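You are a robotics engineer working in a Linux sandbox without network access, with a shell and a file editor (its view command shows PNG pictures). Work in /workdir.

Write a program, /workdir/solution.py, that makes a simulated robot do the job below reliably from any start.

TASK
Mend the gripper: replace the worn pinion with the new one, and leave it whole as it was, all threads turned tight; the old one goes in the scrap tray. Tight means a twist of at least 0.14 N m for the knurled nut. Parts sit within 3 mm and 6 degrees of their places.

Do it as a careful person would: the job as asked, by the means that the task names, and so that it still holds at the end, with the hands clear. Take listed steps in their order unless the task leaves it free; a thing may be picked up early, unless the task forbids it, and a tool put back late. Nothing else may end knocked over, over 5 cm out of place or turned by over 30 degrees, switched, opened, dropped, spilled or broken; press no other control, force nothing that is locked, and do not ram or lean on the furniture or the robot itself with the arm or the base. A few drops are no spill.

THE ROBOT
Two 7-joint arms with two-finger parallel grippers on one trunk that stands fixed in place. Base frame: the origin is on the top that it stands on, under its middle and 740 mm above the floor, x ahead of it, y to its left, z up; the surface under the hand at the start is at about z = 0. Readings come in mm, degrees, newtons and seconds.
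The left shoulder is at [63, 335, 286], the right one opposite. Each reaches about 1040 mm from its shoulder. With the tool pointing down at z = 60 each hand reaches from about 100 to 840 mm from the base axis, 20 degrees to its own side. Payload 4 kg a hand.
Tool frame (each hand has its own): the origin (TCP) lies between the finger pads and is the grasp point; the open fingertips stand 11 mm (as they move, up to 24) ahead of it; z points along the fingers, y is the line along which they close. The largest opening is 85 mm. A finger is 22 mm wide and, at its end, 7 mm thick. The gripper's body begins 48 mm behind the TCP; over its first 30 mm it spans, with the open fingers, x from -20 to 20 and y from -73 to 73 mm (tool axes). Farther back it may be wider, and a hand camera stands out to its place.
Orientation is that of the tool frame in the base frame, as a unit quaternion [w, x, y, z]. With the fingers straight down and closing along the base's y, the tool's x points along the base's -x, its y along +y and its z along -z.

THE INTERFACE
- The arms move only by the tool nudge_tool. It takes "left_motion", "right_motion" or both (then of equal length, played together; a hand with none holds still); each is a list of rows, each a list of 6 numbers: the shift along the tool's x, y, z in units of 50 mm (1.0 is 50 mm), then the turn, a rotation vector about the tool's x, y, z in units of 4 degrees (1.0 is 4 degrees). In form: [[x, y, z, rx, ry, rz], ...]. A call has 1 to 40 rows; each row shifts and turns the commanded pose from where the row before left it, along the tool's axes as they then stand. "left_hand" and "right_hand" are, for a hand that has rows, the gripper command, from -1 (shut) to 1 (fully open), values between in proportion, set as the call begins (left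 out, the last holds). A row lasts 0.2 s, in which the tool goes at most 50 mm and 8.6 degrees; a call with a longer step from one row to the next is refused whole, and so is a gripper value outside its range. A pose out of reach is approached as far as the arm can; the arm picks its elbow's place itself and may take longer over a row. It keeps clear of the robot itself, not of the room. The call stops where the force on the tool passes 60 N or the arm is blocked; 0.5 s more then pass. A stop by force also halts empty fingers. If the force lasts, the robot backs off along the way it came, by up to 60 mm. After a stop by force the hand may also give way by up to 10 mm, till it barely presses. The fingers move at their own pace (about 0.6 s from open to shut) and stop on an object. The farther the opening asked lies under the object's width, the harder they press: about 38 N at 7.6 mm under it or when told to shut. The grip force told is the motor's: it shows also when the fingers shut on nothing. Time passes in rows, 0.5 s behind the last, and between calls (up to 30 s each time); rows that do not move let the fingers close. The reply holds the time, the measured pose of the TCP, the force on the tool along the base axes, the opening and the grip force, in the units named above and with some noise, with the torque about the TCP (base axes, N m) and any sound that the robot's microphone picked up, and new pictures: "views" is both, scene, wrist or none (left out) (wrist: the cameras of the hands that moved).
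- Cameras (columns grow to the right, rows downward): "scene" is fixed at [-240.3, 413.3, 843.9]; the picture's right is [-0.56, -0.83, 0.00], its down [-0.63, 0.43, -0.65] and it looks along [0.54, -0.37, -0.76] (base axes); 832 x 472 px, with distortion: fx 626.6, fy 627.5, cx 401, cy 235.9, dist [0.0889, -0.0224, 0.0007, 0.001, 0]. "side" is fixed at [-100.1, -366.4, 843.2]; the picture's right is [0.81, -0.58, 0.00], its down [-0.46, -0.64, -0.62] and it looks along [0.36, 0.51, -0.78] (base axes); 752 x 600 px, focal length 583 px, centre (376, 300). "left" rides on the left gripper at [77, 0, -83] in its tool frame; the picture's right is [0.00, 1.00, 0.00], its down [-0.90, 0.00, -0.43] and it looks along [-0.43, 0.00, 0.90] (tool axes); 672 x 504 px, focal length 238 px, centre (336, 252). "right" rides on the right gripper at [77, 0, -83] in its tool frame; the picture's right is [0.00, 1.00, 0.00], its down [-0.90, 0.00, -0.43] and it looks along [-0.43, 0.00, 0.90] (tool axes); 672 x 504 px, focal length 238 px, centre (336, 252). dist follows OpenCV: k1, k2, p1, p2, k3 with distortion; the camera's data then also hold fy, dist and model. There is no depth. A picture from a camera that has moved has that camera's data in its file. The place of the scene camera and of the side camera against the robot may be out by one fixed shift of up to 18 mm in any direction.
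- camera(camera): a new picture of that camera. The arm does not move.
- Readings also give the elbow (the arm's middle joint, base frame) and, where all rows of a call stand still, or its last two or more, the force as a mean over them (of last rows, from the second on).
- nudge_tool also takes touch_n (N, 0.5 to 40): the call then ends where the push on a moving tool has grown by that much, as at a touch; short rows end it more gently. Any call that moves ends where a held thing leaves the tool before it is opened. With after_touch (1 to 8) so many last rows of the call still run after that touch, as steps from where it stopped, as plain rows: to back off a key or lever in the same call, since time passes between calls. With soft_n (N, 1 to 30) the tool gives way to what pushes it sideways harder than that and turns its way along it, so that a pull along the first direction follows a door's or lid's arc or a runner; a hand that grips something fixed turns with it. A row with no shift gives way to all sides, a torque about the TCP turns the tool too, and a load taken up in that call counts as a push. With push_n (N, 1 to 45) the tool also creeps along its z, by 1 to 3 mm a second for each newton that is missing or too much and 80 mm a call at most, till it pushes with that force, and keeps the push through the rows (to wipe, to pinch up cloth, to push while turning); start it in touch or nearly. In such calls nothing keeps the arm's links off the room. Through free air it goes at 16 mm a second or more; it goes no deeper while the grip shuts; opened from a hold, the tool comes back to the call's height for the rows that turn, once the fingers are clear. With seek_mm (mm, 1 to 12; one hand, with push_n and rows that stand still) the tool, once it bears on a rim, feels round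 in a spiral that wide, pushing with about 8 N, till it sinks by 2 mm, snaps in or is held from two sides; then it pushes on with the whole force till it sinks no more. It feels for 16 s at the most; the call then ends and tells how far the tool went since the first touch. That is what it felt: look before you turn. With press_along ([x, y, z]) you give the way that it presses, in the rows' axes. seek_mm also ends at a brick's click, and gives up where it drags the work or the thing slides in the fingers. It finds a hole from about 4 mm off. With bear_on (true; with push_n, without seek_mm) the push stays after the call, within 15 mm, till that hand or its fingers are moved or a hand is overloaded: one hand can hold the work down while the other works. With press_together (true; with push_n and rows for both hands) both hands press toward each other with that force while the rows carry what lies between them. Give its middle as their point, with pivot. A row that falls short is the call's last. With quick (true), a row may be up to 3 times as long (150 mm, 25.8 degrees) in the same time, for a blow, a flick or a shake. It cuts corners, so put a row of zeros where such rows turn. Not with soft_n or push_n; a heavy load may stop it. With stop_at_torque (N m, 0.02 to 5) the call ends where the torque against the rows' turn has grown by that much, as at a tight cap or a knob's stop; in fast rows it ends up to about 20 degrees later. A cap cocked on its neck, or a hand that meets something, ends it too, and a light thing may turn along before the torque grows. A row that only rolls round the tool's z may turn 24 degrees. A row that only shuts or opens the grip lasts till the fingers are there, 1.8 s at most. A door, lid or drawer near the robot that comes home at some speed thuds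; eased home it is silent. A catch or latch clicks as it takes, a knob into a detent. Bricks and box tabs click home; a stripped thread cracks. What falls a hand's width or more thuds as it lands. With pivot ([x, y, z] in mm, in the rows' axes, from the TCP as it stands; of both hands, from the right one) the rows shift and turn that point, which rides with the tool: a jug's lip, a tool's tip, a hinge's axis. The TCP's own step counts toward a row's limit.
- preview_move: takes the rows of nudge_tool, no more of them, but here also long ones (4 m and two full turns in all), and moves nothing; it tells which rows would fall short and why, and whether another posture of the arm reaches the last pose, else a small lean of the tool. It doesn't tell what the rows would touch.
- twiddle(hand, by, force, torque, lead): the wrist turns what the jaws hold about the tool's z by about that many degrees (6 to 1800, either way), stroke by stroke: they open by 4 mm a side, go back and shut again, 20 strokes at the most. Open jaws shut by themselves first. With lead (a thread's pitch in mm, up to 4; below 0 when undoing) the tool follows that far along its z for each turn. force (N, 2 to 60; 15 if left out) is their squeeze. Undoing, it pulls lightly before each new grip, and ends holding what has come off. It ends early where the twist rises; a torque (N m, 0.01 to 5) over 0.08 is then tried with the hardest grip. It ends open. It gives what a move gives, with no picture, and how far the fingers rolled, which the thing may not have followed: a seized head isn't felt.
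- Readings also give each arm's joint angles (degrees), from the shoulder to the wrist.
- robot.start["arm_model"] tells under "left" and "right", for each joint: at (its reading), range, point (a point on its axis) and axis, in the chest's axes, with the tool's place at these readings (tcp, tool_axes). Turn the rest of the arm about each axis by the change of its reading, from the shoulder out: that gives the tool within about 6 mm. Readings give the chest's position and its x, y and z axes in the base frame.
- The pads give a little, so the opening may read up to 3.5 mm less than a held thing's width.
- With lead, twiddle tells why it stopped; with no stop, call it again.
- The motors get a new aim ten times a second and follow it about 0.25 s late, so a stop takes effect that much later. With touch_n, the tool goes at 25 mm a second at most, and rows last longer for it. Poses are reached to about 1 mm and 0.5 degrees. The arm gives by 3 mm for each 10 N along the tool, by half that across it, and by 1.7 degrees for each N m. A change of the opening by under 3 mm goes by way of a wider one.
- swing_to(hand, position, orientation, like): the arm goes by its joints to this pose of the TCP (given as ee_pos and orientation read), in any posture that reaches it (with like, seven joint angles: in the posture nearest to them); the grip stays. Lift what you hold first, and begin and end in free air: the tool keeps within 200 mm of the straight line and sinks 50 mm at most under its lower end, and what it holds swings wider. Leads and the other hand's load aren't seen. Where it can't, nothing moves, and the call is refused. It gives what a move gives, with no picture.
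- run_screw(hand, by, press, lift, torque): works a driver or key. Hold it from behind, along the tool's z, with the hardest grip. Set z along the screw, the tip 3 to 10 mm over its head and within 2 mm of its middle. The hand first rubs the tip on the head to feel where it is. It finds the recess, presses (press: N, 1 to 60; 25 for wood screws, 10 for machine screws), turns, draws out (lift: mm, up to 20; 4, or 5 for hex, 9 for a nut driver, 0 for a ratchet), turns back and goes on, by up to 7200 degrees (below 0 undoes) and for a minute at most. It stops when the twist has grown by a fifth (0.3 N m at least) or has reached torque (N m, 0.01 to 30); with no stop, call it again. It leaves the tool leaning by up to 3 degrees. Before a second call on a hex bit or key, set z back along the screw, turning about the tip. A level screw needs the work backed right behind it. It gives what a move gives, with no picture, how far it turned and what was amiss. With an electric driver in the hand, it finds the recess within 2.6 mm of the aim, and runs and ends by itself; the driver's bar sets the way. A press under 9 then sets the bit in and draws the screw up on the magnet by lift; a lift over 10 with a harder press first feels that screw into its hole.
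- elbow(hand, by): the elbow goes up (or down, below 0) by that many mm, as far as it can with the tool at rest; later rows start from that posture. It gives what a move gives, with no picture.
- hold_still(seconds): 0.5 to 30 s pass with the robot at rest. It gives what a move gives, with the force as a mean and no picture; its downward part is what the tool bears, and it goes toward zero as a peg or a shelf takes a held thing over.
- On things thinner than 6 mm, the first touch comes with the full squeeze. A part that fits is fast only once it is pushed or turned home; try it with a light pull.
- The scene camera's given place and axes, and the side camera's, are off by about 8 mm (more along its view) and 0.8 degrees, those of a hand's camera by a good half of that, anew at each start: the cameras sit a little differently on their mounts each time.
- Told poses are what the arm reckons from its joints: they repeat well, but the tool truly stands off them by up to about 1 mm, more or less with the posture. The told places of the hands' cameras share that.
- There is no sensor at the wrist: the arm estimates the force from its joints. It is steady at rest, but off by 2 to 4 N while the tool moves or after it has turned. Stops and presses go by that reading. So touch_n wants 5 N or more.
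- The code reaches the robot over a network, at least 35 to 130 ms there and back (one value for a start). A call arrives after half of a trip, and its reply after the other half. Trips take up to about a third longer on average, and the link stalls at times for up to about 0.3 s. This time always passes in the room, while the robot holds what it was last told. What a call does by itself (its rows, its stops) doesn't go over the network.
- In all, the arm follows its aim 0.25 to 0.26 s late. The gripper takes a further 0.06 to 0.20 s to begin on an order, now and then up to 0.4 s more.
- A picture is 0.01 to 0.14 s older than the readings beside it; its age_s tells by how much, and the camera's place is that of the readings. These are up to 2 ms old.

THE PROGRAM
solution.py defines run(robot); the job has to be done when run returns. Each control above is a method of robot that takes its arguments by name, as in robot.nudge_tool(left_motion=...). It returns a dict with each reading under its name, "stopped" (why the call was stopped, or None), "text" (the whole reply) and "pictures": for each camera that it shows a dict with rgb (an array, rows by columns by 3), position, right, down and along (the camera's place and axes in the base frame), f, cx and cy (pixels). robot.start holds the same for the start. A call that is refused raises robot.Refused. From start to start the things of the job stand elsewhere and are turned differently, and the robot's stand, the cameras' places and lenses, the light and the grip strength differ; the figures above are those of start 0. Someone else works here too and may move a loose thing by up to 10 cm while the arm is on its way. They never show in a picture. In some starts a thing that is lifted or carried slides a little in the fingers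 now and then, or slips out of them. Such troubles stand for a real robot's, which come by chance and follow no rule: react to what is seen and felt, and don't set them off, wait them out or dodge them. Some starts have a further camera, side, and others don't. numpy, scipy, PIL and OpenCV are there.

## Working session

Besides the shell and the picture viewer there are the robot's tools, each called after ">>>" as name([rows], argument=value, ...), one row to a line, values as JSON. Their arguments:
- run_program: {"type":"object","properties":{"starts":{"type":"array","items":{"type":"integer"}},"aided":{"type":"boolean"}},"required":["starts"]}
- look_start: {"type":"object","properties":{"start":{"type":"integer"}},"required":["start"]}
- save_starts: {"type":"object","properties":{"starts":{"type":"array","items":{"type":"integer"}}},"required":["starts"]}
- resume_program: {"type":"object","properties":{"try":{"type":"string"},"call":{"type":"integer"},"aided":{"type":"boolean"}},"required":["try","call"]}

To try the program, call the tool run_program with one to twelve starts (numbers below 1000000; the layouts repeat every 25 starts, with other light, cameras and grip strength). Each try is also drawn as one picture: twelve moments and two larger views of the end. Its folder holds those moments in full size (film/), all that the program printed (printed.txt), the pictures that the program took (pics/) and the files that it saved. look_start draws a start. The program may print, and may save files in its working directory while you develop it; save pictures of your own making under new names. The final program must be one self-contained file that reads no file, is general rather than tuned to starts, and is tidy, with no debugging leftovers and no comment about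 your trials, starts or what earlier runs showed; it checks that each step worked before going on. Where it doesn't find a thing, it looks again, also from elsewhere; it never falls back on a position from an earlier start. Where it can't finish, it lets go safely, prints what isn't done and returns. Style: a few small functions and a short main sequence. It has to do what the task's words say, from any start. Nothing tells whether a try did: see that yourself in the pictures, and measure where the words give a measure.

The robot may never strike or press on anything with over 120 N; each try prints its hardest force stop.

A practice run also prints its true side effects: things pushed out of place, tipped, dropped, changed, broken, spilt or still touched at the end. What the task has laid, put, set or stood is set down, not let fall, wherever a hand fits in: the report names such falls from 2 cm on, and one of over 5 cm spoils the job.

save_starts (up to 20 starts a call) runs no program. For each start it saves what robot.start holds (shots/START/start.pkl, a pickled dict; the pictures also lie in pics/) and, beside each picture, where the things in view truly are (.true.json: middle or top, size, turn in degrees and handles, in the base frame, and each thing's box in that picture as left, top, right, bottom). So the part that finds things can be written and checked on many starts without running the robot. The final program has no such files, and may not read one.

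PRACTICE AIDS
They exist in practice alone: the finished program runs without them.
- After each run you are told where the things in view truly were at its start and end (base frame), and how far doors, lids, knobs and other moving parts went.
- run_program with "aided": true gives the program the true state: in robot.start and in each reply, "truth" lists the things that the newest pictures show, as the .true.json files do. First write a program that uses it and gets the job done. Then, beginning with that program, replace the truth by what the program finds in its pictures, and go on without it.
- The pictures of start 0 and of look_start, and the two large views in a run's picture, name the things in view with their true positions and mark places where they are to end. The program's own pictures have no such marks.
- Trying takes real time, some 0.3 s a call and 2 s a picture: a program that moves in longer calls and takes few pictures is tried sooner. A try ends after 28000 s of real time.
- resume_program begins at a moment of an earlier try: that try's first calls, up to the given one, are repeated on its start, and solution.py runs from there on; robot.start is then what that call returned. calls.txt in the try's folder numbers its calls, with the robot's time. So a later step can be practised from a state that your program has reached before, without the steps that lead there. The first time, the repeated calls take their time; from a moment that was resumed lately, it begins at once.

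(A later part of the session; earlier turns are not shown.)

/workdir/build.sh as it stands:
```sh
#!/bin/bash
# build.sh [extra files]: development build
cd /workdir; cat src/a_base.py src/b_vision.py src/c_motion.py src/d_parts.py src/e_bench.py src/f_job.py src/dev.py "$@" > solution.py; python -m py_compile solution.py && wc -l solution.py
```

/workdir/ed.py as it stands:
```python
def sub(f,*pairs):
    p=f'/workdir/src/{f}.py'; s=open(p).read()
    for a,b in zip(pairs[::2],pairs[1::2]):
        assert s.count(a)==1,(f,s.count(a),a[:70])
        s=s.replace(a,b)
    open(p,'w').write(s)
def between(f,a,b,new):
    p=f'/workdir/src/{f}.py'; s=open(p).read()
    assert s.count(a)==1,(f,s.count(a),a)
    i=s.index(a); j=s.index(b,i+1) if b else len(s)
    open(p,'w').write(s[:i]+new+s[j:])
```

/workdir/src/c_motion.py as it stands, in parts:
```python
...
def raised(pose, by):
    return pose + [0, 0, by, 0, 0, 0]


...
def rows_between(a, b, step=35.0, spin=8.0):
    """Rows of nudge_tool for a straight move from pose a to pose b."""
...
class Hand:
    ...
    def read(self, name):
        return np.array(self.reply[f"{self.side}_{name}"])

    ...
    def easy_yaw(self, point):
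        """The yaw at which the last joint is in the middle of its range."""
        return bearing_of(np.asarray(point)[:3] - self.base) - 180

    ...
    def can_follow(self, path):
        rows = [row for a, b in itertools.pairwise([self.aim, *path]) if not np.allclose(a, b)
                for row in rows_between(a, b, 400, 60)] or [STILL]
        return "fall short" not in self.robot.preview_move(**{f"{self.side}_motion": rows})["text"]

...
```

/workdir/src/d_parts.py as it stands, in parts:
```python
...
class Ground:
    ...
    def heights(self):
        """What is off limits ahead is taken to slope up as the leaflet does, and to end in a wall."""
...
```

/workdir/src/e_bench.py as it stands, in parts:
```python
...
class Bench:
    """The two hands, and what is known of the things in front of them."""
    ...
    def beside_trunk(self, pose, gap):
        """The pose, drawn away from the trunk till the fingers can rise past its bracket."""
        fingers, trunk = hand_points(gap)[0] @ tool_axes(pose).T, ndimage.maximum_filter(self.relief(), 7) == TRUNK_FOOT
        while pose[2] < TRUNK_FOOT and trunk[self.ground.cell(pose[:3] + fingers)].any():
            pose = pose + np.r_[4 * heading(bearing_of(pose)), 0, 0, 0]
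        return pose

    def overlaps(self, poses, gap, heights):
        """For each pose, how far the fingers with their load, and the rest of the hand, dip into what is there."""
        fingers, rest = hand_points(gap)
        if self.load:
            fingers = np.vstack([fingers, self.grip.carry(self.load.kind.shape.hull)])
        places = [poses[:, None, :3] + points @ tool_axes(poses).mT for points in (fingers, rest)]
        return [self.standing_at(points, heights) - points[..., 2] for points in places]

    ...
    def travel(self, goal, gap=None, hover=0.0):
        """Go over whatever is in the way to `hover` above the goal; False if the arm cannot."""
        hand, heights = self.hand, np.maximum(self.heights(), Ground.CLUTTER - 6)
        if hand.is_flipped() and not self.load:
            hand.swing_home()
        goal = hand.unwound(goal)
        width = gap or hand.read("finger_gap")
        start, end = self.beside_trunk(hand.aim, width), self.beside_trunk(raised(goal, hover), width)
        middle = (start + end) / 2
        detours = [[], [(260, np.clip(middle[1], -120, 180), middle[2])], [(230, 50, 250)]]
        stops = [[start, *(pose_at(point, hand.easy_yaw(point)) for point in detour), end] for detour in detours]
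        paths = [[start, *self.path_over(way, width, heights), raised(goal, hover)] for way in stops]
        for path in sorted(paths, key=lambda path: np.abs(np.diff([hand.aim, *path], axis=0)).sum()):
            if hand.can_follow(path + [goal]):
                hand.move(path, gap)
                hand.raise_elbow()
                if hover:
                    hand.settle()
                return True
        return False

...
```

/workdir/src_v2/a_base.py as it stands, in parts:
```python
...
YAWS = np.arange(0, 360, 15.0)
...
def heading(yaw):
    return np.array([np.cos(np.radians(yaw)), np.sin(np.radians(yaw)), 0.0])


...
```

```bash
cd /workdir; ls runs/022_start110; awk '{print $2}' runs/022_start110/calls.txt | sort | uniq -c; grep -vn "preview" runs/022_start110/calls.txt | tail -50 | cut -c1-200
```

```text
calls.txt
film
film.png
pics
printed.txt
solution.py
      1 1.1
      1 10.8
      1 100.0
      1 101.7
      1 105.3
      1 106.5
      1 110.3
      1 112.1
      1 115.8
      1 117.4
      1 121.3
      1 123.0
      1 126.6
      1 127.7
      1 131.4
      1 132.5
      1 136.1
      1 137.9
      1 141.8
      1 143.0
      1 146.6
      1 147.9
      1 151.7
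      1 153.4
      1 157.0
      1 158.6
      1 162.4
      1 164.1
      1 167.7
      1 168.8
      1 172.6
      1 174.2
      1 177.8
      1 179.3
      1 18.8
      1 180.5
      1 181.1
      1 185.2
      1 187.1
      1 189.9
      1 19.0
      1 191.4
      1 192.9
      1 193.0
      1 194.4
      1 197.3
      1 198.3
      1 200.5
      1 202.5
      1 203.6
      1 204.4
      1 208.0
      1 21.7
      1 21.8
      1 210.1
      1 213.9
      1 215.0
      1 218.8
      1 22.4
      1 220.3
      1 224.1
      1 225.3
      1 228.9
      1 230.8
      1 234.7
      1 236.2
      1 239.8
      1 24.6
      1 24.8
      1 240.9
      1 244.7
      1 246.3
      1 249.9
      1 251.7
      1 255.6
      1 257.3
      1 26.1
      1 260.9
      1 262.5
      1 266.3
      1 267.9
      1 271.4
      1 272.7
      1 276.5
      1 278.0
      1 28.1
      1 281.6
      1 283.1
      1 286.9
      1 288.0
      1 29.7
      1 29.9
      1 291.6
      1 292.8
      1 296.7
      1 298.2
      1 30.9
      1 301.7
      1 303.2
      1 304.4
      1 305.0
      1 309.4
      1 311.2
      1 312.2
      1 315.2
      1 316.2
      1 317.6
      1 317.8
      1 318.5
      1 32.9
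      1 320.3
      1 321.4
      1 323.2
      1 324.4
      1 326.3
      1 326.8
      1 33.0
      1 33.7
      1 332.0
      1 333.1
      1 335.6
      1 336.8
      1 337.8
      1 339.6
      1 339.7
      1 340.7
      1 345.8
      1 346.8
      1 348.4
      1 350.0
      1 351.4
      1 352.3
      1 355.2
      1 356.2
      1 359.3
      1 36.2
      1 36.4
      1 360.3
      1 361.7
      1 361.9
      1 362.6
      1 367.0
      1 367.2
      1 368.0
      1 37.2
      1 371.6
      1 372.6
      1 374.5
      1 375.5
      1 377.9
      1 378.4
      1 381.7
      1 382.7
      1 385.6
      1 387.1
      1 388.6
      1 388.7
      1 389.4
      1 39.6
      1 39.8
      1 392.2
      1 392.4
      1 393.5
      1 393.7
      1 393.8
      1 394.2
      1 399.0
      1 399.2
      1 399.9
      1 400.1
      1 400.2
      1 400.5
      1 400.7
      1 404.9
      1 406.7
      1 406.8
      1 409.0
      1 409.1
      1 41.2
      1 413.8
      1 414.8
      1 416.9
      1 417.9
      1 419.5
      1 419.9
      1 420.1
      1 420.2
      1 420.7
      1 420.9
      1 421.0
      1 421.4
      1 421.5
      1 421.6
      1 421.9
      1 422.1
      1 422.2
      1 422.5
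      1 422.6
      1 422.8
      1 423.1
      1 423.2
      1 423.4
      1 423.7
      1 423.9
      1 424.1
      1 424.4
      1 424.6
      1 424.7
      1 425.1
      1 425.2
      1 425.3
      1 425.6
      1 425.7
      1 425.9
      1 426.2
      1 426.4
      1 426.5
      1 426.8
      1 427.0
      1 427.1
      1 427.4
      1 427.6
      1 427.7
      1 428.0
      1 428.1
      1 428.3
      1 428.7
      1 428.9
      1 429.0
      1 429.3
      1 429.5
      1 429.6
      1 429.9
      1 430.1
      1 430.2
      1 430.5
      1 430.6
      1 430.8
      1 431.1
      1 431.2
      1 431.4
      1 431.7
      1 431.9
      1 432.0
      1 432.3
      1 432.4
      1 432.6
      1 432.8
      1 433.0
      1 433.1
      1 433.4
      1 433.5
      1 433.6
      1 433.9
      1 434.1
      1 434.2
      1 434.6
      1 434.7
      1 434.9
      1 435.2
      1 435.3
      1 435.4
      1 435.8
      1 435.9
      1 436.1
      1 436.4
      1 436.5
      1 436.7
      1 437.0
      1 437.1
      1 437.2
      1 437.5
      1 437.6
      1 437.8
      1 438.1
      1 438.2
      1 438.4
      1 438.6
      1 438.8
      1 438.9
      1 439.2
      1 439.4
      1 439.5
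      1 439.9
      1 44.1
      1 44.2
      1 440.0
      1 440.1
      1 440.4
      1 440.6
      1 440.7
      1 441.1
      1 441.2
      1 441.4
      1 441.7
      1 441.8
      1 442.0
      1 442.4
      1 442.5
      1 442.7
      1 443.1
      1 443.2
      1 443.3
      1 443.6
      1 443.8
      1 443.9
      1 444.2
      1 444.4
      1 444.5
      1 444.8
      1 444.9
      1 445.1
      1 445.4
      1 445.5
      1 445.6
      1 445.9
      1 446.1
      1 446.2
      1 446.7
      1 446.8
      1 447.0
      1 447.3
      1 447.5
      1 447.6
      1 447.9
      1 448.0
      1 448.2
      1 448.5
      1 448.6
      1 448.7
      1 449.1
      1 449.2
      1 449.4
      1 449.7
      1 449.8
      1 449.9
      1 45.8
      1 450.3
      1 450.4
      1 450.6
      1 451.0
      1 451.1
      1 451.2
      1 451.6
      1 451.7
      1 451.9
      1 452.3
      1 452.4
      1 452.5
      1 452.9
      1 453.0
      1 453.1
      1 453.5
      1 453.7
      1 453.8
      1 454.2
      1 454.3
      1 454.4
      1 454.8
      1 454.9
      1 455.1
      1 455.4
      1 455.5
      1 455.7
      1 456.1
      1 456.2
      1 456.3
      1 456.9
      1 457.0
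      1 457.1
      1 457.5
      1 457.6
      1 457.8
      1 458.2
      1 458.4
      1 458.5
      1 458.9
      1 459.0
      1 459.1
      1 459.5
      1 459.6
      1 459.8
      1 460.1
      1 460.3
      1 460.4
      1 460.7
      1 460.9
      1 461.0
      1 461.3
      1 461.5
      1 461.6
      1 461.9
      1 462.1
      1 462.2
      1 462.6
      1 462.7
      1 462.9
      1 463.2
      1 463.3
      1 463.5
      1 463.9
      1 464.1
      1 464.2
      1 464.5
      1 464.7
      1 464.8
      1 465.2
      1 465.3
      1 465.4
      1 465.9
      1 466.0
      1 466.2
      1 466.5
      1 466.6
      1 467.0
      1 467.4
      1 467.5
      1 467.7
      1 468.1
      1 468.2
      1 468.4
      1 468.8
      1 468.9
      1 469.1
      1 469.4
      1 469.6
      1 469.7
      1 470.1
      1 470.3
      1 470.4
      1 470.7
      1 470.9
      1 471.0
      1 471.3
      1 471.4
      1 471.6
      1 472.1
      1 472.2
      1 472.3
      1 472.6
      1 472.8
      1 472.9
      1 473.3
      1 473.4
      1 473.5
      1 473.9
      1 474.0
      1 474.1
      1 474.5
      1 474.6
      1 474.8
      1 475.1
      1 475.2
      1 475.3
      1 475.6
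      1 475.8
      1 475.9
      1 476.2
      1 476.4
      1 476.5
      1 476.9
      1 477.0
      1 477.1
      1 477.5
      1 477.6
      1 477.8
      1 478.1
      1 478.2
      1 478.3
      1 478.8
      1 478.9
      1 479.0
      1 479.4
      1 479.6
      1 479.7
      1 48.2
      1 48.4
      1 480.1
      1 480.2
      1 480.3
      1 480.6
      1 480.7
      1 480.9
      1 481.2
      1 481.3
      1 481.4
      1 481.8
      1 482.0
      1 482.1
      1 482.5
      1 482.6
      1 482.7
      1 483.1
      1 483.3
      1 483.4
      1 483.8
      1 483.9
      1 484.0
      1 484.4
      1 484.5
      1 484.7
      1 485.0
      1 485.1
      1 485.3
      1 485.6
      1 485.8
      1 485.9
      1 486.3
      1 486.4
      1 486.6
      1 486.9
      1 487.1
      1 487.2
      1 487.6
      1 487.7
      1 487.8
      1 488.3
      1 488.4
      1 488.5
      1 488.9
      1 489.1
      1 489.2
      1 489.6
      1 489.7
      1 489.9
      1 49.1
      1 490.3
      1 490.4
      1 490.6
      1 490.9
      1 491.0
      1 491.2
      1 491.5
      1 491.7
      1 491.8
      1 492.2
      1 492.3
      1 492.5
      1 493.0
      1 493.1
      1 493.3
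      1 493.7
      1 493.8
      1 493.9
      1 494.3
      1 494.5
      1 494.6
      1 495.0
      1 495.1
      1 495.2
      1 495.7
      1 495.8
      1 495.9
      1 496.4
      1 496.5
      1 496.6
      1 497.0
      1 497.1
      1 497.2
      1 497.6
      1 497.8
      1 497.9
      1 498.4
      1 498.5
      1 498.7
      1 499.3
      1 499.4
      1 499.5
      1 499.9
      1 500.1
      1 500.2
      1 500.6
      1 500.7
      1 500.9
      1 501.3
      1 501.4
      1 501.6
      1 501.9
      1 502.1
      1 502.2
      1 502.6
      1 502.7
      1 502.8
      1 503.2
      1 503.3
      1 503.5
      1 503.8
      1 503.9
      1 504.1
      1 504.4
      1 504.6
      1 504.7
      1 505.0
      1 505.2
      1 505.3
      1 505.6
      1 505.8
      1 505.9
      1 506.4
      1 506.5
      1 506.6
      1 506.9
      1 507.1
      1 507.2
      1 507.6
      1 507.7
      1 507.9
      1 508.2
      1 508.4
      1 508.5
      1 508.8
      1 509.0
      1 509.1
      1 509.4
      1 509.6
      1 509.7
      1 51.5
      1 51.6
      1 510.0
      1 510.2
      1 510.3
      1 510.6
      1 510.7
      1 510.9
      1 511.3
      1 511.5
      1 511.6
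      1 511.9
      1 512.1
      1 512.2
      1 512.5
      1 512.6
      1 512.8
      1 513.2
      1 513.3
      1 513.6
      1 514.0
      1 514.1
      1 514.3
      1 514.7
      1 514.9
      1 515.0
      1 515.4
      1 515.5
      1 515.6
      1 516.1
      1 516.2
      1 516.3
      1 516.7
      1 516.9
      1 517.0
      1 517.3
      1 517.5
      1 517.6
      1 518.0
      1 518.1
      1 518.2
      1 518.6
      1 518.7
      1 518.9
      1 519.2
      1 519.4
      1 519.5
      1 519.8
      1 52.3
      1 520.0
      1 520.1
      1 520.5
      1 520.6
      1 520.8
      1 521.2
      1 521.4
      1 521.5
      1 521.9
      1 522.0
      1 522.2
      1 522.5
      1 522.6
      1 522.7
      1 523.1
      1 523.2
      1 523.4
      1 523.8
      1 523.9
      1 524.0
      1 524.4
      1 524.5
      1 524.7
      1 525.0
      1 525.1
      1 525.3
      1 525.6
      1 525.8
      1 526.0
      1 526.3
      1 526.5
      1 526.6
      1 526.9
      1 527.0
      1 527.1
      1 527.5
      1 527.7
      1 527.8
      1 528.4
      1 528.5
      1 528.6
      1 529.0
      1 529.1
      1 529.3
      1 529.6
      1 529.7
      1 529.9
      1 530.2
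      1 530.4
      1 530.5
      1 530.8
      1 531.0
      1 531.1
      1 531.5
      1 531.6
      1 531.8
      1 532.0
      1 532.2
      1 532.3
      1 532.6
      1 532.8
      1 532.9
      1 533.3
      1 533.5
      1 533.6
      1 533.9
      1 534.1
      1 534.2
      1 534.6
      1 534.8
      1 534.9
      1 535.2
      1 535.4
      1 535.5
      1 535.9
      1 536.0
      1 536.2
      1 536.6
      1 536.8
      1 536.9
      1 537.3
      1 537.4
      1 537.5
      1 537.8
      1 538.0
      1 538.1
      1 538.4
      1 538.6
      1 538.8
      1 539.2
      1 539.4
      1 539.5
      1 539.9
      1 54.7
      1 54.9
      1 540.0
      1 540.1
      1 540.4
      1 540.6
      1 540.7
      1 541.1
      1 541.4
      1 541.5
      1 541.8
      1 541.9
      1 542.1
      1 542.4
      1 542.6
      1 542.7
      1 543.0
      1 543.2
      1 543.3
      1 543.7
      1 543.9
      1 544.0
      1 544.4
      1 544.5
      1 544.7
      1 545.0
      1 545.4
      1 545.5
      1 545.9
      1 546.0
      1 546.2
      1 546.5
      1 546.7
      1 546.8
      1 547.2
      1 547.3
      1 547.5
      1 547.8
      1 547.9
      1 548.1
      1 548.4
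      1 548.5
      1 548.6
      1 549.0
      1 549.2
      1 549.3
      1 549.7
      1 549.8
      1 55.6
      1 550.0
      1 550.3
      1 550.4
      1 550.5
      1 551.0
      1 551.1
      1 551.2
      1 551.6
      1 551.8
      1 551.9
      1 552.2
      1 552.4
      1 552.5
      1 552.8
      1 553.0
      1 553.1
      1 553.4
      1 553.5
      1 553.7
      1 554.2
      1 554.3
      1 554.5
      1 554.8
      1 555.0
      1 555.1
      1 555.4
      1 555.6
      1 555.7
      1 556.0
      1 556.2
      1 556.3
      1 556.7
      1 556.8
      1 557.0
      1 557.4
      1 557.5
      1 557.7
      1 558.1
      1 558.2
      1 558.3
      1 558.7
      1 558.9
      1 559.0
      1 559.5
      1 559.6
      1 559.8
      1 560.2
      1 560.4
      1 560.5
      1 561.0
      1 561.1
      1 561.3
      1 561.7
      1 561.8
      1 562.0
      1 562.4
      1 562.5
      1 562.7
      1 563.1
      1 563.2
      1 563.3
      1 563.7
      1 564.0
      1 564.2
      1 564.5
      1 564.7
      1 564.8
      1 565.1
      1 565.3
      1 565.4
      1 565.8
      1 565.9
      1 566.1
      1 566.5
      1 566.6
      1 566.8
      1 567.5
      1 567.6
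      1 567.7
      1 568.2
      1 568.3
      1 568.4
      1 568.7
      1 568.8
      1 569.0
      1 569.4
      1 569.5
      1 569.6
      1 57.7
      1 57.8
      1 570.0
      1 570.2
      1 570.3
      1 570.8
      1 570.9
      1 571.1
      1 571.5
      1 571.7
      1 571.8
      1 572.1
      1 572.3
      1 572.4
      1 572.8
      1 573.0
      1 573.1
      1 573.5
      1 573.6
      1 573.8
      1 574.2
      1 574.3
      1 574.4
      1 574.9
      1 575.0
      1 575.2
      1 575.6
      1 575.7
      1 575.9
      1 576.5
      1 576.6
      1 576.8
      1 577.0
      1 577.2
      1 577.3
      1 577.6
      1 577.8
      1 577.9
      1 578.2
      1 578.3
      1 578.5
      1 578.8
      1 579.0
      1 579.1
      1 579.4
      1 579.5
      1 579.7
      1 580.0
      1 580.1
      1 580.2
      1 580.6
      1 580.8
      1 580.9
      1 581.3
      1 581.5
      1 581.6
      1 581.9
      1 582.0
      1 582.2
      1 582.8
      1 582.9
      1 583.1
      1 583.5
      1 583.7
      1 583.8
      1 584.2
      1 584.3
      1 584.5
      1 584.8
      1 585.0
      1 585.1
      1 585.4
      1 585.5
      1 585.6
      1 586.0
      1 586.1
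      1 586.2
      1 586.6
      1 586.7
      1 586.8
      1 587.1
      1 587.2
      1 587.4
      1 587.7
      1 587.8
      1 587.9
      1 588.2
      1 588.3
      1 588.5
      1 588.8
      1 588.9
      1 589.0
      1 589.4
      1 589.5
      1 589.6
      1 589.9
      1 59.9
      1 590.1
      1 590.2
      1 590.6
      1 590.7
      1 591.0
      1 591.2
      1 591.4
      1 591.5
      1 591.8
      1 591.9
      1 592.1
      1 592.4
      1 592.5
      1 592.7
      1 593.0
      1 593.1
      1 593.3
      1 593.6
      1 593.7
      1 593.9
      1 594.1
      1 594.2
      1 594.4
      1 594.7
      1 594.9
      1 595.0
      1 595.3
      1 595.4
      1 595.5
      1 595.9
      1 596.0
      1 596.2
      1 596.5
      1 596.6
      1 596.8
      1 597.1
      1 597.2
      1 597.3
      1 597.6
      1 597.7
      1 597.9
      1 598.2
      1 598.3
      1 598.5
      1 598.8
      1 598.9
      1 599.1
      1 599.4
      1 599.5
      1 599.6
      1 599.9
      1 60.0
      1 60.2
      1 60.6
      1 600.1
      1 600.2
      1 600.5
      1 600.6
      1 600.8
      1 601.1
      1 601.2
      1 601.4
      1 601.6
      1 601.8
      1 601.9
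      1 602.2
      1 602.4
      1 602.5
      1 602.9
      1 603.0
      1 603.1
      1 603.5
      1 603.6
      1 603.8
      1 604.1
      1 604.3
      1 604.4
      1 604.7
      1 604.9
      1 605.0
      1 605.4
      1 605.5
      1 605.6
      1 605.9
      1 606.1
      1 606.2
      1 606.6
      1 606.8
      1 606.9
      1 607.2
      1 607.4
      1 607.5
      1 607.8
      1 607.9
      1 608.1
      1 608.4
      1 608.5
      1 608.6
      1 609.0
      1 609.1
      1 609.3
      1 609.7
      1 609.8
      1 609.9
      1 610.2
      1 610.4
      1 610.5
      1 610.8
      1 611.0
      1 611.1
      1 611.4
      1 611.5
      1 611.7
      1 612.0
      1 612.1
      1 612.3
      1 612.6
      1 612.7
      1 612.8
      1 613.1
      1 613.2
      1 613.4
      1 613.7
      1 613.8
      1 614.0
      1 614.3
      1 614.4
      1 614.5
      1 614.8
      1 615.0
      1 615.1
      1 615.4
      1 615.5
      1 615.7
      1 616.0
      1 616.2
      1 616.3
      1 616.6
      1 616.8
      1 616.9
      1 617.2
      1 617.3
      1 617.5
      1 617.7
      1 617.9
      1 618.0
      1 618.3
      1 618.5
      1 618.6
      1 618.9
      1 619.1
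      1 619.2
      1 619.5
      1 619.6
      1 619.8
      1 620.0
      1 620.2
      1 620.3
      1 620.6
      1 620.8
      1 620.9
      1 621.2
      1 621.3
      1 621.4
      1 621.7
      1 621.8
      1 622.0
      1 622.2
      1 622.4
      1 622.5
      1 622.8
      1 623.0
      1 623.1
      1 623.4
      1 623.5
      1 623.6
      1 624.0
      1 624.2
      1 624.3
      1 624.6
      1 624.7
      1 624.8
      1 625.1
      1 625.3
      1 625.4
      1 625.7
      1 625.8
      1 625.9
      1 626.2
      1 626.4
      1 626.5
      1 626.8
      1 626.9
      1 627.1
      1 627.5
      1 627.6
      1 627.7
      1 628.0
      1 628.2
      1 628.3
      1 628.7
      1 628.8
      1 629.0
      1 629.5
      1 629.7
      1 629.8
      1 63.4
      1 63.5
      1 630.3
      1 630.4
      1 630.5
      1 630.9
      1 631.0
      1 631.1
      1 631.5
      1 631.7
      1 631.8
      1 632.1
      1 632.2
      1 632.4
      1 632.6
      1 632.8
      1 632.9
      1 633.2
      1 633.4
      1 633.5
      1 633.8
      1 633.9
      1 634.1
      1 634.4
      1 634.6
      1 634.7
      1 635.0
      1 635.1
      1 635.3
      1 635.6
      1 635.7
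      1 635.9
      1 636.2
      1 636.3
      1 636.4
      1 636.7
      1 636.8
      1 637.0
      1 637.3
      1 637.4
      1 637.6
      1 637.9
      1 638.0
      1 638.1
      1 638.4
      1 638.5
      1 638.6
      1 638.9
      1 639.0
      1 639.2
      1 639.5
      1 639.6
      1 639.7
      1 64.5
      1 64.7
      1 64.8
      1 640.0
      1 640.1
      1 640.3
      1 640.6
      1 640.7
      1 640.9
      1 641.2
      1 641.4
      1 641.5
      1 641.9
      1 642.0
      1 642.1
      1 642.5
      1 642.6
      1 642.8
      1 643.1
      1 643.2
      1 643.4
      1 643.7
      1 643.9
      1 644.0
      1 644.3
      1 644.4
      1 644.5
      1 644.8
      1 645.0
      1 645.1
      1 645.4
      1 645.6
      1 645.7
      1 646.0
      1 646.1
      1 646.3
      1 646.6
      1 646.7
      1 646.9
      1 647.1
      1 647.3
      1 647.4
      1 647.8
      1 648.0
      1 648.1
      1 648.4
      1 648.5
      1 648.7
      1 649.0
      1 649.1
      1 649.3
      1 649.6
      1 649.7
      1 649.9
      1 65.2
      1 65.3
      1 650.2
      1 650.3
      1 650.5
      1 650.8
      1 650.9
      1 651.0
      1 651.3
      1 651.5
      1 651.6
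      1 651.9
      1 652.0
      1 652.2
      1 652.5
      1 652.6
      1 652.7
      1 653.0
      1 653.2
      1 653.3
      1 653.7
      1 653.9
      1 654.0
      1 654.3
      1 654.5
      1 654.6
      1 654.9
      1 655.0
      1 655.2
      1 655.5
      1 655.6
      1 655.7
      1 656.0
      1 656.1
      1 656.3
      1 656.7
      1 656.8
      1 656.9
      1 657.2
      1 657.4
      1 657.5
      1 657.8
      1 658.0
      1 658.1
      1 658.4
      1 658.5
      1 658.7
      1 659.0
      1 659.1
      1 659.2
      1 659.6
      1 659.7
      1 659.9
      1 660.1
      1 660.3
      1 660.4
      1 660.7
      1 660.8
      1 661.0
      1 661.2
      1 661.4
      1 661.7
      1 662.0
      1 662.1
      1 662.3
      1 662.6
      1 662.8
      1 662.9
      1 663.2
      1 663.3
      1 663.5
      1 663.8
      1 663.9
      1 664.0
      1 664.4
      1 664.5
      1 664.6
      1 665.0
      1 665.1
      1 665.2
      1 665.6
      1 665.7
      1 665.9
      1 666.2
      1 666.3
      1 666.5
      1 666.9
      1 667.0
      1 667.1
      1 667.5
      1 667.6
      1 667.7
      1 668.0
      1 668.2
      1 668.3
      1 668.7
      1 668.8
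      1 668.9
      1 669.3
      1 669.5
      1 669.6
      1 669.9
      1 670.1
      1 670.2
      1 670.5
      1 670.7
      1 670.8
      1 671.2
      1 671.3
      1 671.5
      1 671.8
      1 671.9
      1 672.1
      1 672.4
      1 672.5
      1 672.6
      1 672.9
      1 673.1
      1 673.2
      1 673.6
      1 673.7
      1 673.8
      1 674.2
      1 674.3
      1 674.5
      1 674.8
      1 674.9
      1 675.1
      1 675.4
      1 675.5
      1 675.7
      1 676.1
      1 676.2
      1 676.4
      1 676.7
      1 676.8
      1 676.9
      1 677.3
      1 677.4
      1 677.6
      1 677.9
      1 678.0
      1 678.1
      1 678.4
      1 678.5
      1 678.7
      1 679.1
      1 679.2
      1 679.4
      1 679.6
      1 679.8
      1 679.9
      1 680.2
      1 680.3
      1 680.6
      1 680.9
      1 681.0
      1 681.2
      1 681.5
      1 681.7
      1 681.8
      1 682.1
      1 682.2
      1 682.4
      1 682.6
      1 682.8
      1 682.9
      1 683.3
      1 683.4
      1 683.6
      1 683.9
      1 684.0
      1 684.2
      1 684.5
      1 684.6
      1 684.8
      1 685.1
      1 685.2
      1 685.4
      1 685.7
      1 685.8
      1 685.9
      1 686.3
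      1 686.4
      1 686.6
      1 686.9
      1 687.0
      1 687.1
      1 687.4
      1 687.6
      1 687.7
      1 688.1
      1 688.2
      1 688.4
      1 688.6
      1 688.8
      1 688.9
      1 689.2
      1 689.3
      1 689.5
      1 689.8
      1 689.9
      1 69.5
      1 69.7
      1 690.0
      1 690.4
      1 690.5
      1 690.6
      1 691.0
      1 691.1
      1 691.2
      1 691.6
      1 691.7
      1 691.8
      1 692.1
      1 692.3
      1 692.4
      1 692.7
      1 692.8
      1 693.0
      1 693.3
      1 693.4
      1 693.6
      1 693.9
      1 694.0
      1 694.2
      1 694.5
      1 694.6
      1 694.7
      1 695.0
      1 695.2
      1 695.3
      1 695.6
      1 695.7
      1 695.8
      1 696.1
      1 696.2
      1 696.4
      1 696.7
      1 696.8
      1 696.9
      1 697.2
      1 697.4
      1 697.5
      1 697.8
      1 697.9
      1 698.0
      1 698.5
      1 698.6
      1 698.7
      1 699.0
      1 699.1
      1 699.3
      1 699.5
      1 699.7
      1 699.9
      1 70.7
      1 700.2
      1 700.4
      1 700.5
      1 700.8
      1 701.0
      1 701.1
      1 701.4
      1 701.5
      1 701.7
      1 702.0
      1 702.1
      1 702.2
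      1 702.6
      1 702.7
      1 702.8
      1 703.1
      1 703.3
      1 703.4
      1 703.7
      1 703.8
      1 704.0
      1 707.3
      1 708.6
      1 709.9
      1 710.7
      1 711.0
      1 719.7
      1 720.9
      1 73.5
      1 74.6
      1 76.8
      1 78.8
      1 80.5
      1 81.4
      1 85.0
      1 86.0
      1 89.9
      1 9.4
      1 91.4
      1 95.0
      1 96.0
164:164 326.3 s nudge_tool
166:166 332.0 s nudge_tool
167:167 333.1 s nudge_tool
168:168 335.6 s nudge_tool
169:169 336.8 s nudge_tool
170:170 337.8 s nudge_tool
171:171 339.6 s nudge_tool
172:172 339.7 s camera
174:174 345.8 s nudge_tool
175:175 346.8 s nudge_tool
176:176 348.4 s nudge_tool
177:177 350.0 s nudge_tool
178:178 351.4 s nudge_tool
180:180 355.2 s nudge_tool
181:181 356.2 s nudge_tool
182:182 359.3 s nudge_tool
183:183 360.3 s nudge_tool
184:184 361.7 s nudge_tool
185:185 361.9 s camera
187:187 367.0 s nudge_tool
188:188 367.2 s camera
190:190 371.6 s nudge_tool
191:191 372.6 s nudge_tool
192:192 374.5 s nudge_tool
193:193 375.5 s nudge_tool
194:194 377.9 s nudge_tool
196:196 381.7 s nudge_tool
197:197 382.7 s nudge_tool
198:198 385.6 s nudge_tool
199:199 387.1 s nudge_tool
200:200 388.6 s nudge_tool
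201:201 388.7 s camera
203:203 392.2 s nudge_tool
204:204 392.4 s camera
209:209 399.0 s nudge_tool
210:210 399.2 s camera
216:216 404.9 s nudge_tool
217:217 406.7 s elbow
218:218 406.8 s camera
221:221 413.8 s nudge_tool
222:222 414.8 s nudge_tool
223:223 416.9 s nudge_tool
224:224 417.9 s nudge_tool
225:225 419.5 s nudge_tool
1597:1597 707.3 s nudge_tool
1598:1598 708.6 s nudge_tool
1599:1599 709.9 s nudge_tool
1600:1600 710.7 s nudge_tool
1602:1602 719.7 s nudge_tool
1603:1603 720.9 s nudge_tool
```

View /workdir/runs/022_start110/film.png

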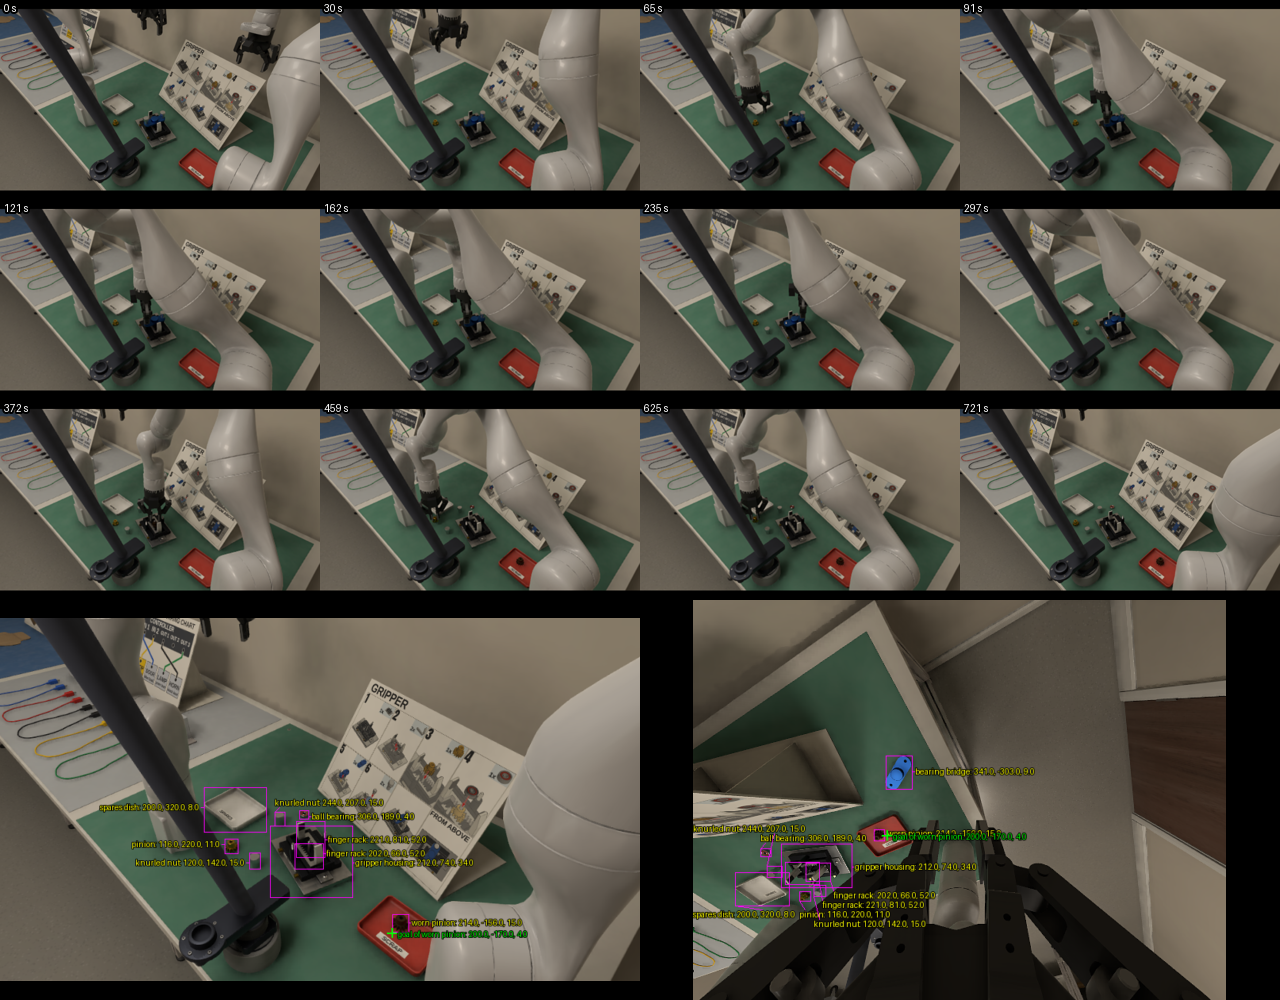

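```bash
cd /workdir && cat > x_probe.py <<'EOF'
def experiment(robot):
    robot.start = dict(robot.start)
    robot.start.setdefault('arm_model', {s: {'point': [[60, y * 330, -128.3], [63, y * 334.5, 0]]} for s, y in (('left', 1), ('right', -1))})
    b = Bench(robot); h = b.hand
    print(np.round(h.aim, 1), h.read('joint angles'), h.read('elbow'), h.easy_yaw(h.aim))
    for d in ([0,0,0.01,0,0,0],[0,0,5,0,0,0],[0,0,30,0,0,0],[0,0,80,0,0,0],[30,0,0,0,0,0],[0,-30,0,0,0,0],[0,0,0,20,0,0],[0,0,0,-20,0,0]):
        r = robot.preview_move(right_motion=rows_between(h.aim, h.aim + d, 400, 60))
        print(d, r['text'][:260].replace('\n', ' '))
EOF
./build.sh x_probe.py
```

```text
1473 solution.py
```

>>> resume_program(try="022_start110", call=225)

```text
start 110: the program ran to its end; ended at 421 s after 8 calls; force stops 0; side effects: gr pinion is still touched; picture: runs/023_start110/film.png
truly, at the start (base frame, mm): gripper housing middle [211.0, 74.0, 34.0], turned -108.0 degrees; finger rack middle [202.0, 66.0, 52.0], turned -108.0 degrees; finger rack middle [221.0, 81.0, 52.0], turned 72.0 degrees; pinion middle [116.0, 221.0, 11.0], turned -149.0 degrees; bearing bridge middle [211.0, 74.0, 61.0], turned -108.0 degrees; knurled nut middle [176.0, 85.0, 73.0], turned -108.0 degrees; knurled nut middle [247.0, 63.0, 73.0], turned -108.0 degrees; worn pinion middle [211.0, 74.0, 37.0], turned -108.0 degrees; scrap tray top [200.0, -170.0, 4.0], turned 90.0 degrees; leaflet middle [448.0, 11.0, 133.0], turned -103.0 degrees; spares dish middle [200.0, 320.0, 8.0], turned -90.0 degrees; scrap tray middle [200.0, -170.0, 8.0], turned -90.0 degrees
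truly, at the end (base frame, mm): gripper housing middle [212.0, 74.0, 34.0], turned -108.0 degrees; finger rack middle [202.0, 66.0, 52.0], turned -108.0 degrees; finger rack middle [221.0, 81.0, 52.0], turned 72.0 degrees; pinion middle [116.0, 220.0, 31.0], turned -144.0 degrees; ball bearing middle [306.0, 189.0, 4.0], turned -90.0 degrees; bearing bridge middle [341.0, -303.0, 9.0], turned -151.0 degrees; knurled nut middle [120.0, 142.0, 15.0], turned -164.0 degrees; knurled nut middle [244.0, 207.0, 15.0], turned -168.0 degrees; worn pinion middle [214.0, -156.0, 15.0], turned -111.0 degrees; scrap tray top [200.0, -170.0, 4.0], turned 90.0 degrees; spares dish middle [200.0, 320.0, 8.0], turned -90.0 degrees; leaflet middle [448.0, 11.0, 133.0], turned -103.0 degrees; scrap tray middle [200.0, -170.0, 8.0], turned -90.0 degrees
[ 1.170e+02  2.201e+02  5.600e+01 -1.196e+02  1.000e-01  1.000e-01] [ 83.7  47.9  -0.6  82.2   0.7  49.8 -24.1] [ 99.  -19.8 568.2] -95.91680343847462
[0, 0, 0.01, 0, 0, 0] every row is in reach
[0, 0, 5, 0, 0, 0] every row is in reach
[0, 0, 30, 0, 0, 0] right hand would fall short: row 1 (row 1: the arm would meet the other arm; short by 10.0 mm and 0.0 degrees; no clear posture reaches the last pose from here; it does with the tool turned by [7.0, 13.0, 0.0] degrees about the base axes)
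[0, 0, 80, 0, 0, 0] right hand would fall short: row 1 (row 1: the arm would meet the other arm; short by 60.0 mm and 0.0 degrees; no clear posture reaches the last pose from here; it does with the tool turned by [7.0, 13.0, 0.0] degrees about the base axes)
[30, 0, 0, 0, 0, 0] every row is in reach
[0, -30, 0, 0, 0, 0] every row is in reach
[0, 0, 0, 20, 0, 0] right hand would fall short: row 1 (row 1: the arm would meet the robot's body; short by 0.0 mm and 18.0 degrees; no clear posture reaches the last pose from here; it does with the tool turned by [2.0, 15.0, 0.0] degrees about the base axes)
[0, 0, 0, -20, 0, 0] every row is in reach
real 2 sim 419.5 calls 8 MB 103
```

```bash
cd /workdir && cat > e17.py <<'EOF'
from ed import *
sub('e_bench', '''    def overlaps(self, poses, gap, heights):
''', '''    def way_up(self, gap):
        """The hand's pose or, if the robot itself is in the way above it, a free pose beside it from which it can rise."""
        start = self.beside_trunk(self.hand.aim, gap)
        asides = start + np.array([[*size * heading(way), twist, 0, 0]
                                   for size in (25, 50) for twist in (0, -20, 20) for way in YAWS[::3]])
        free = np.hstack(self.overlaps(asides, gap, self.heights(without=self.load))).max(axis=1) < 0
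        for pose in [start, *asides[free]] if start[2] < 150 else ():
            if self.hand.can_follow([pose, raised(pose, 80)]):
                return pose
        return start

    def overlaps(self, poses, gap, heights):
''', '''        start, end = self.beside_trunk(hand.aim, width), self''', '''        start, end = self.way_up(width), self''')
sub('dev', '> 3600', '> 2700')
EOF
python e17.py && ./build.sh
```

```text
1476 solution.py
```

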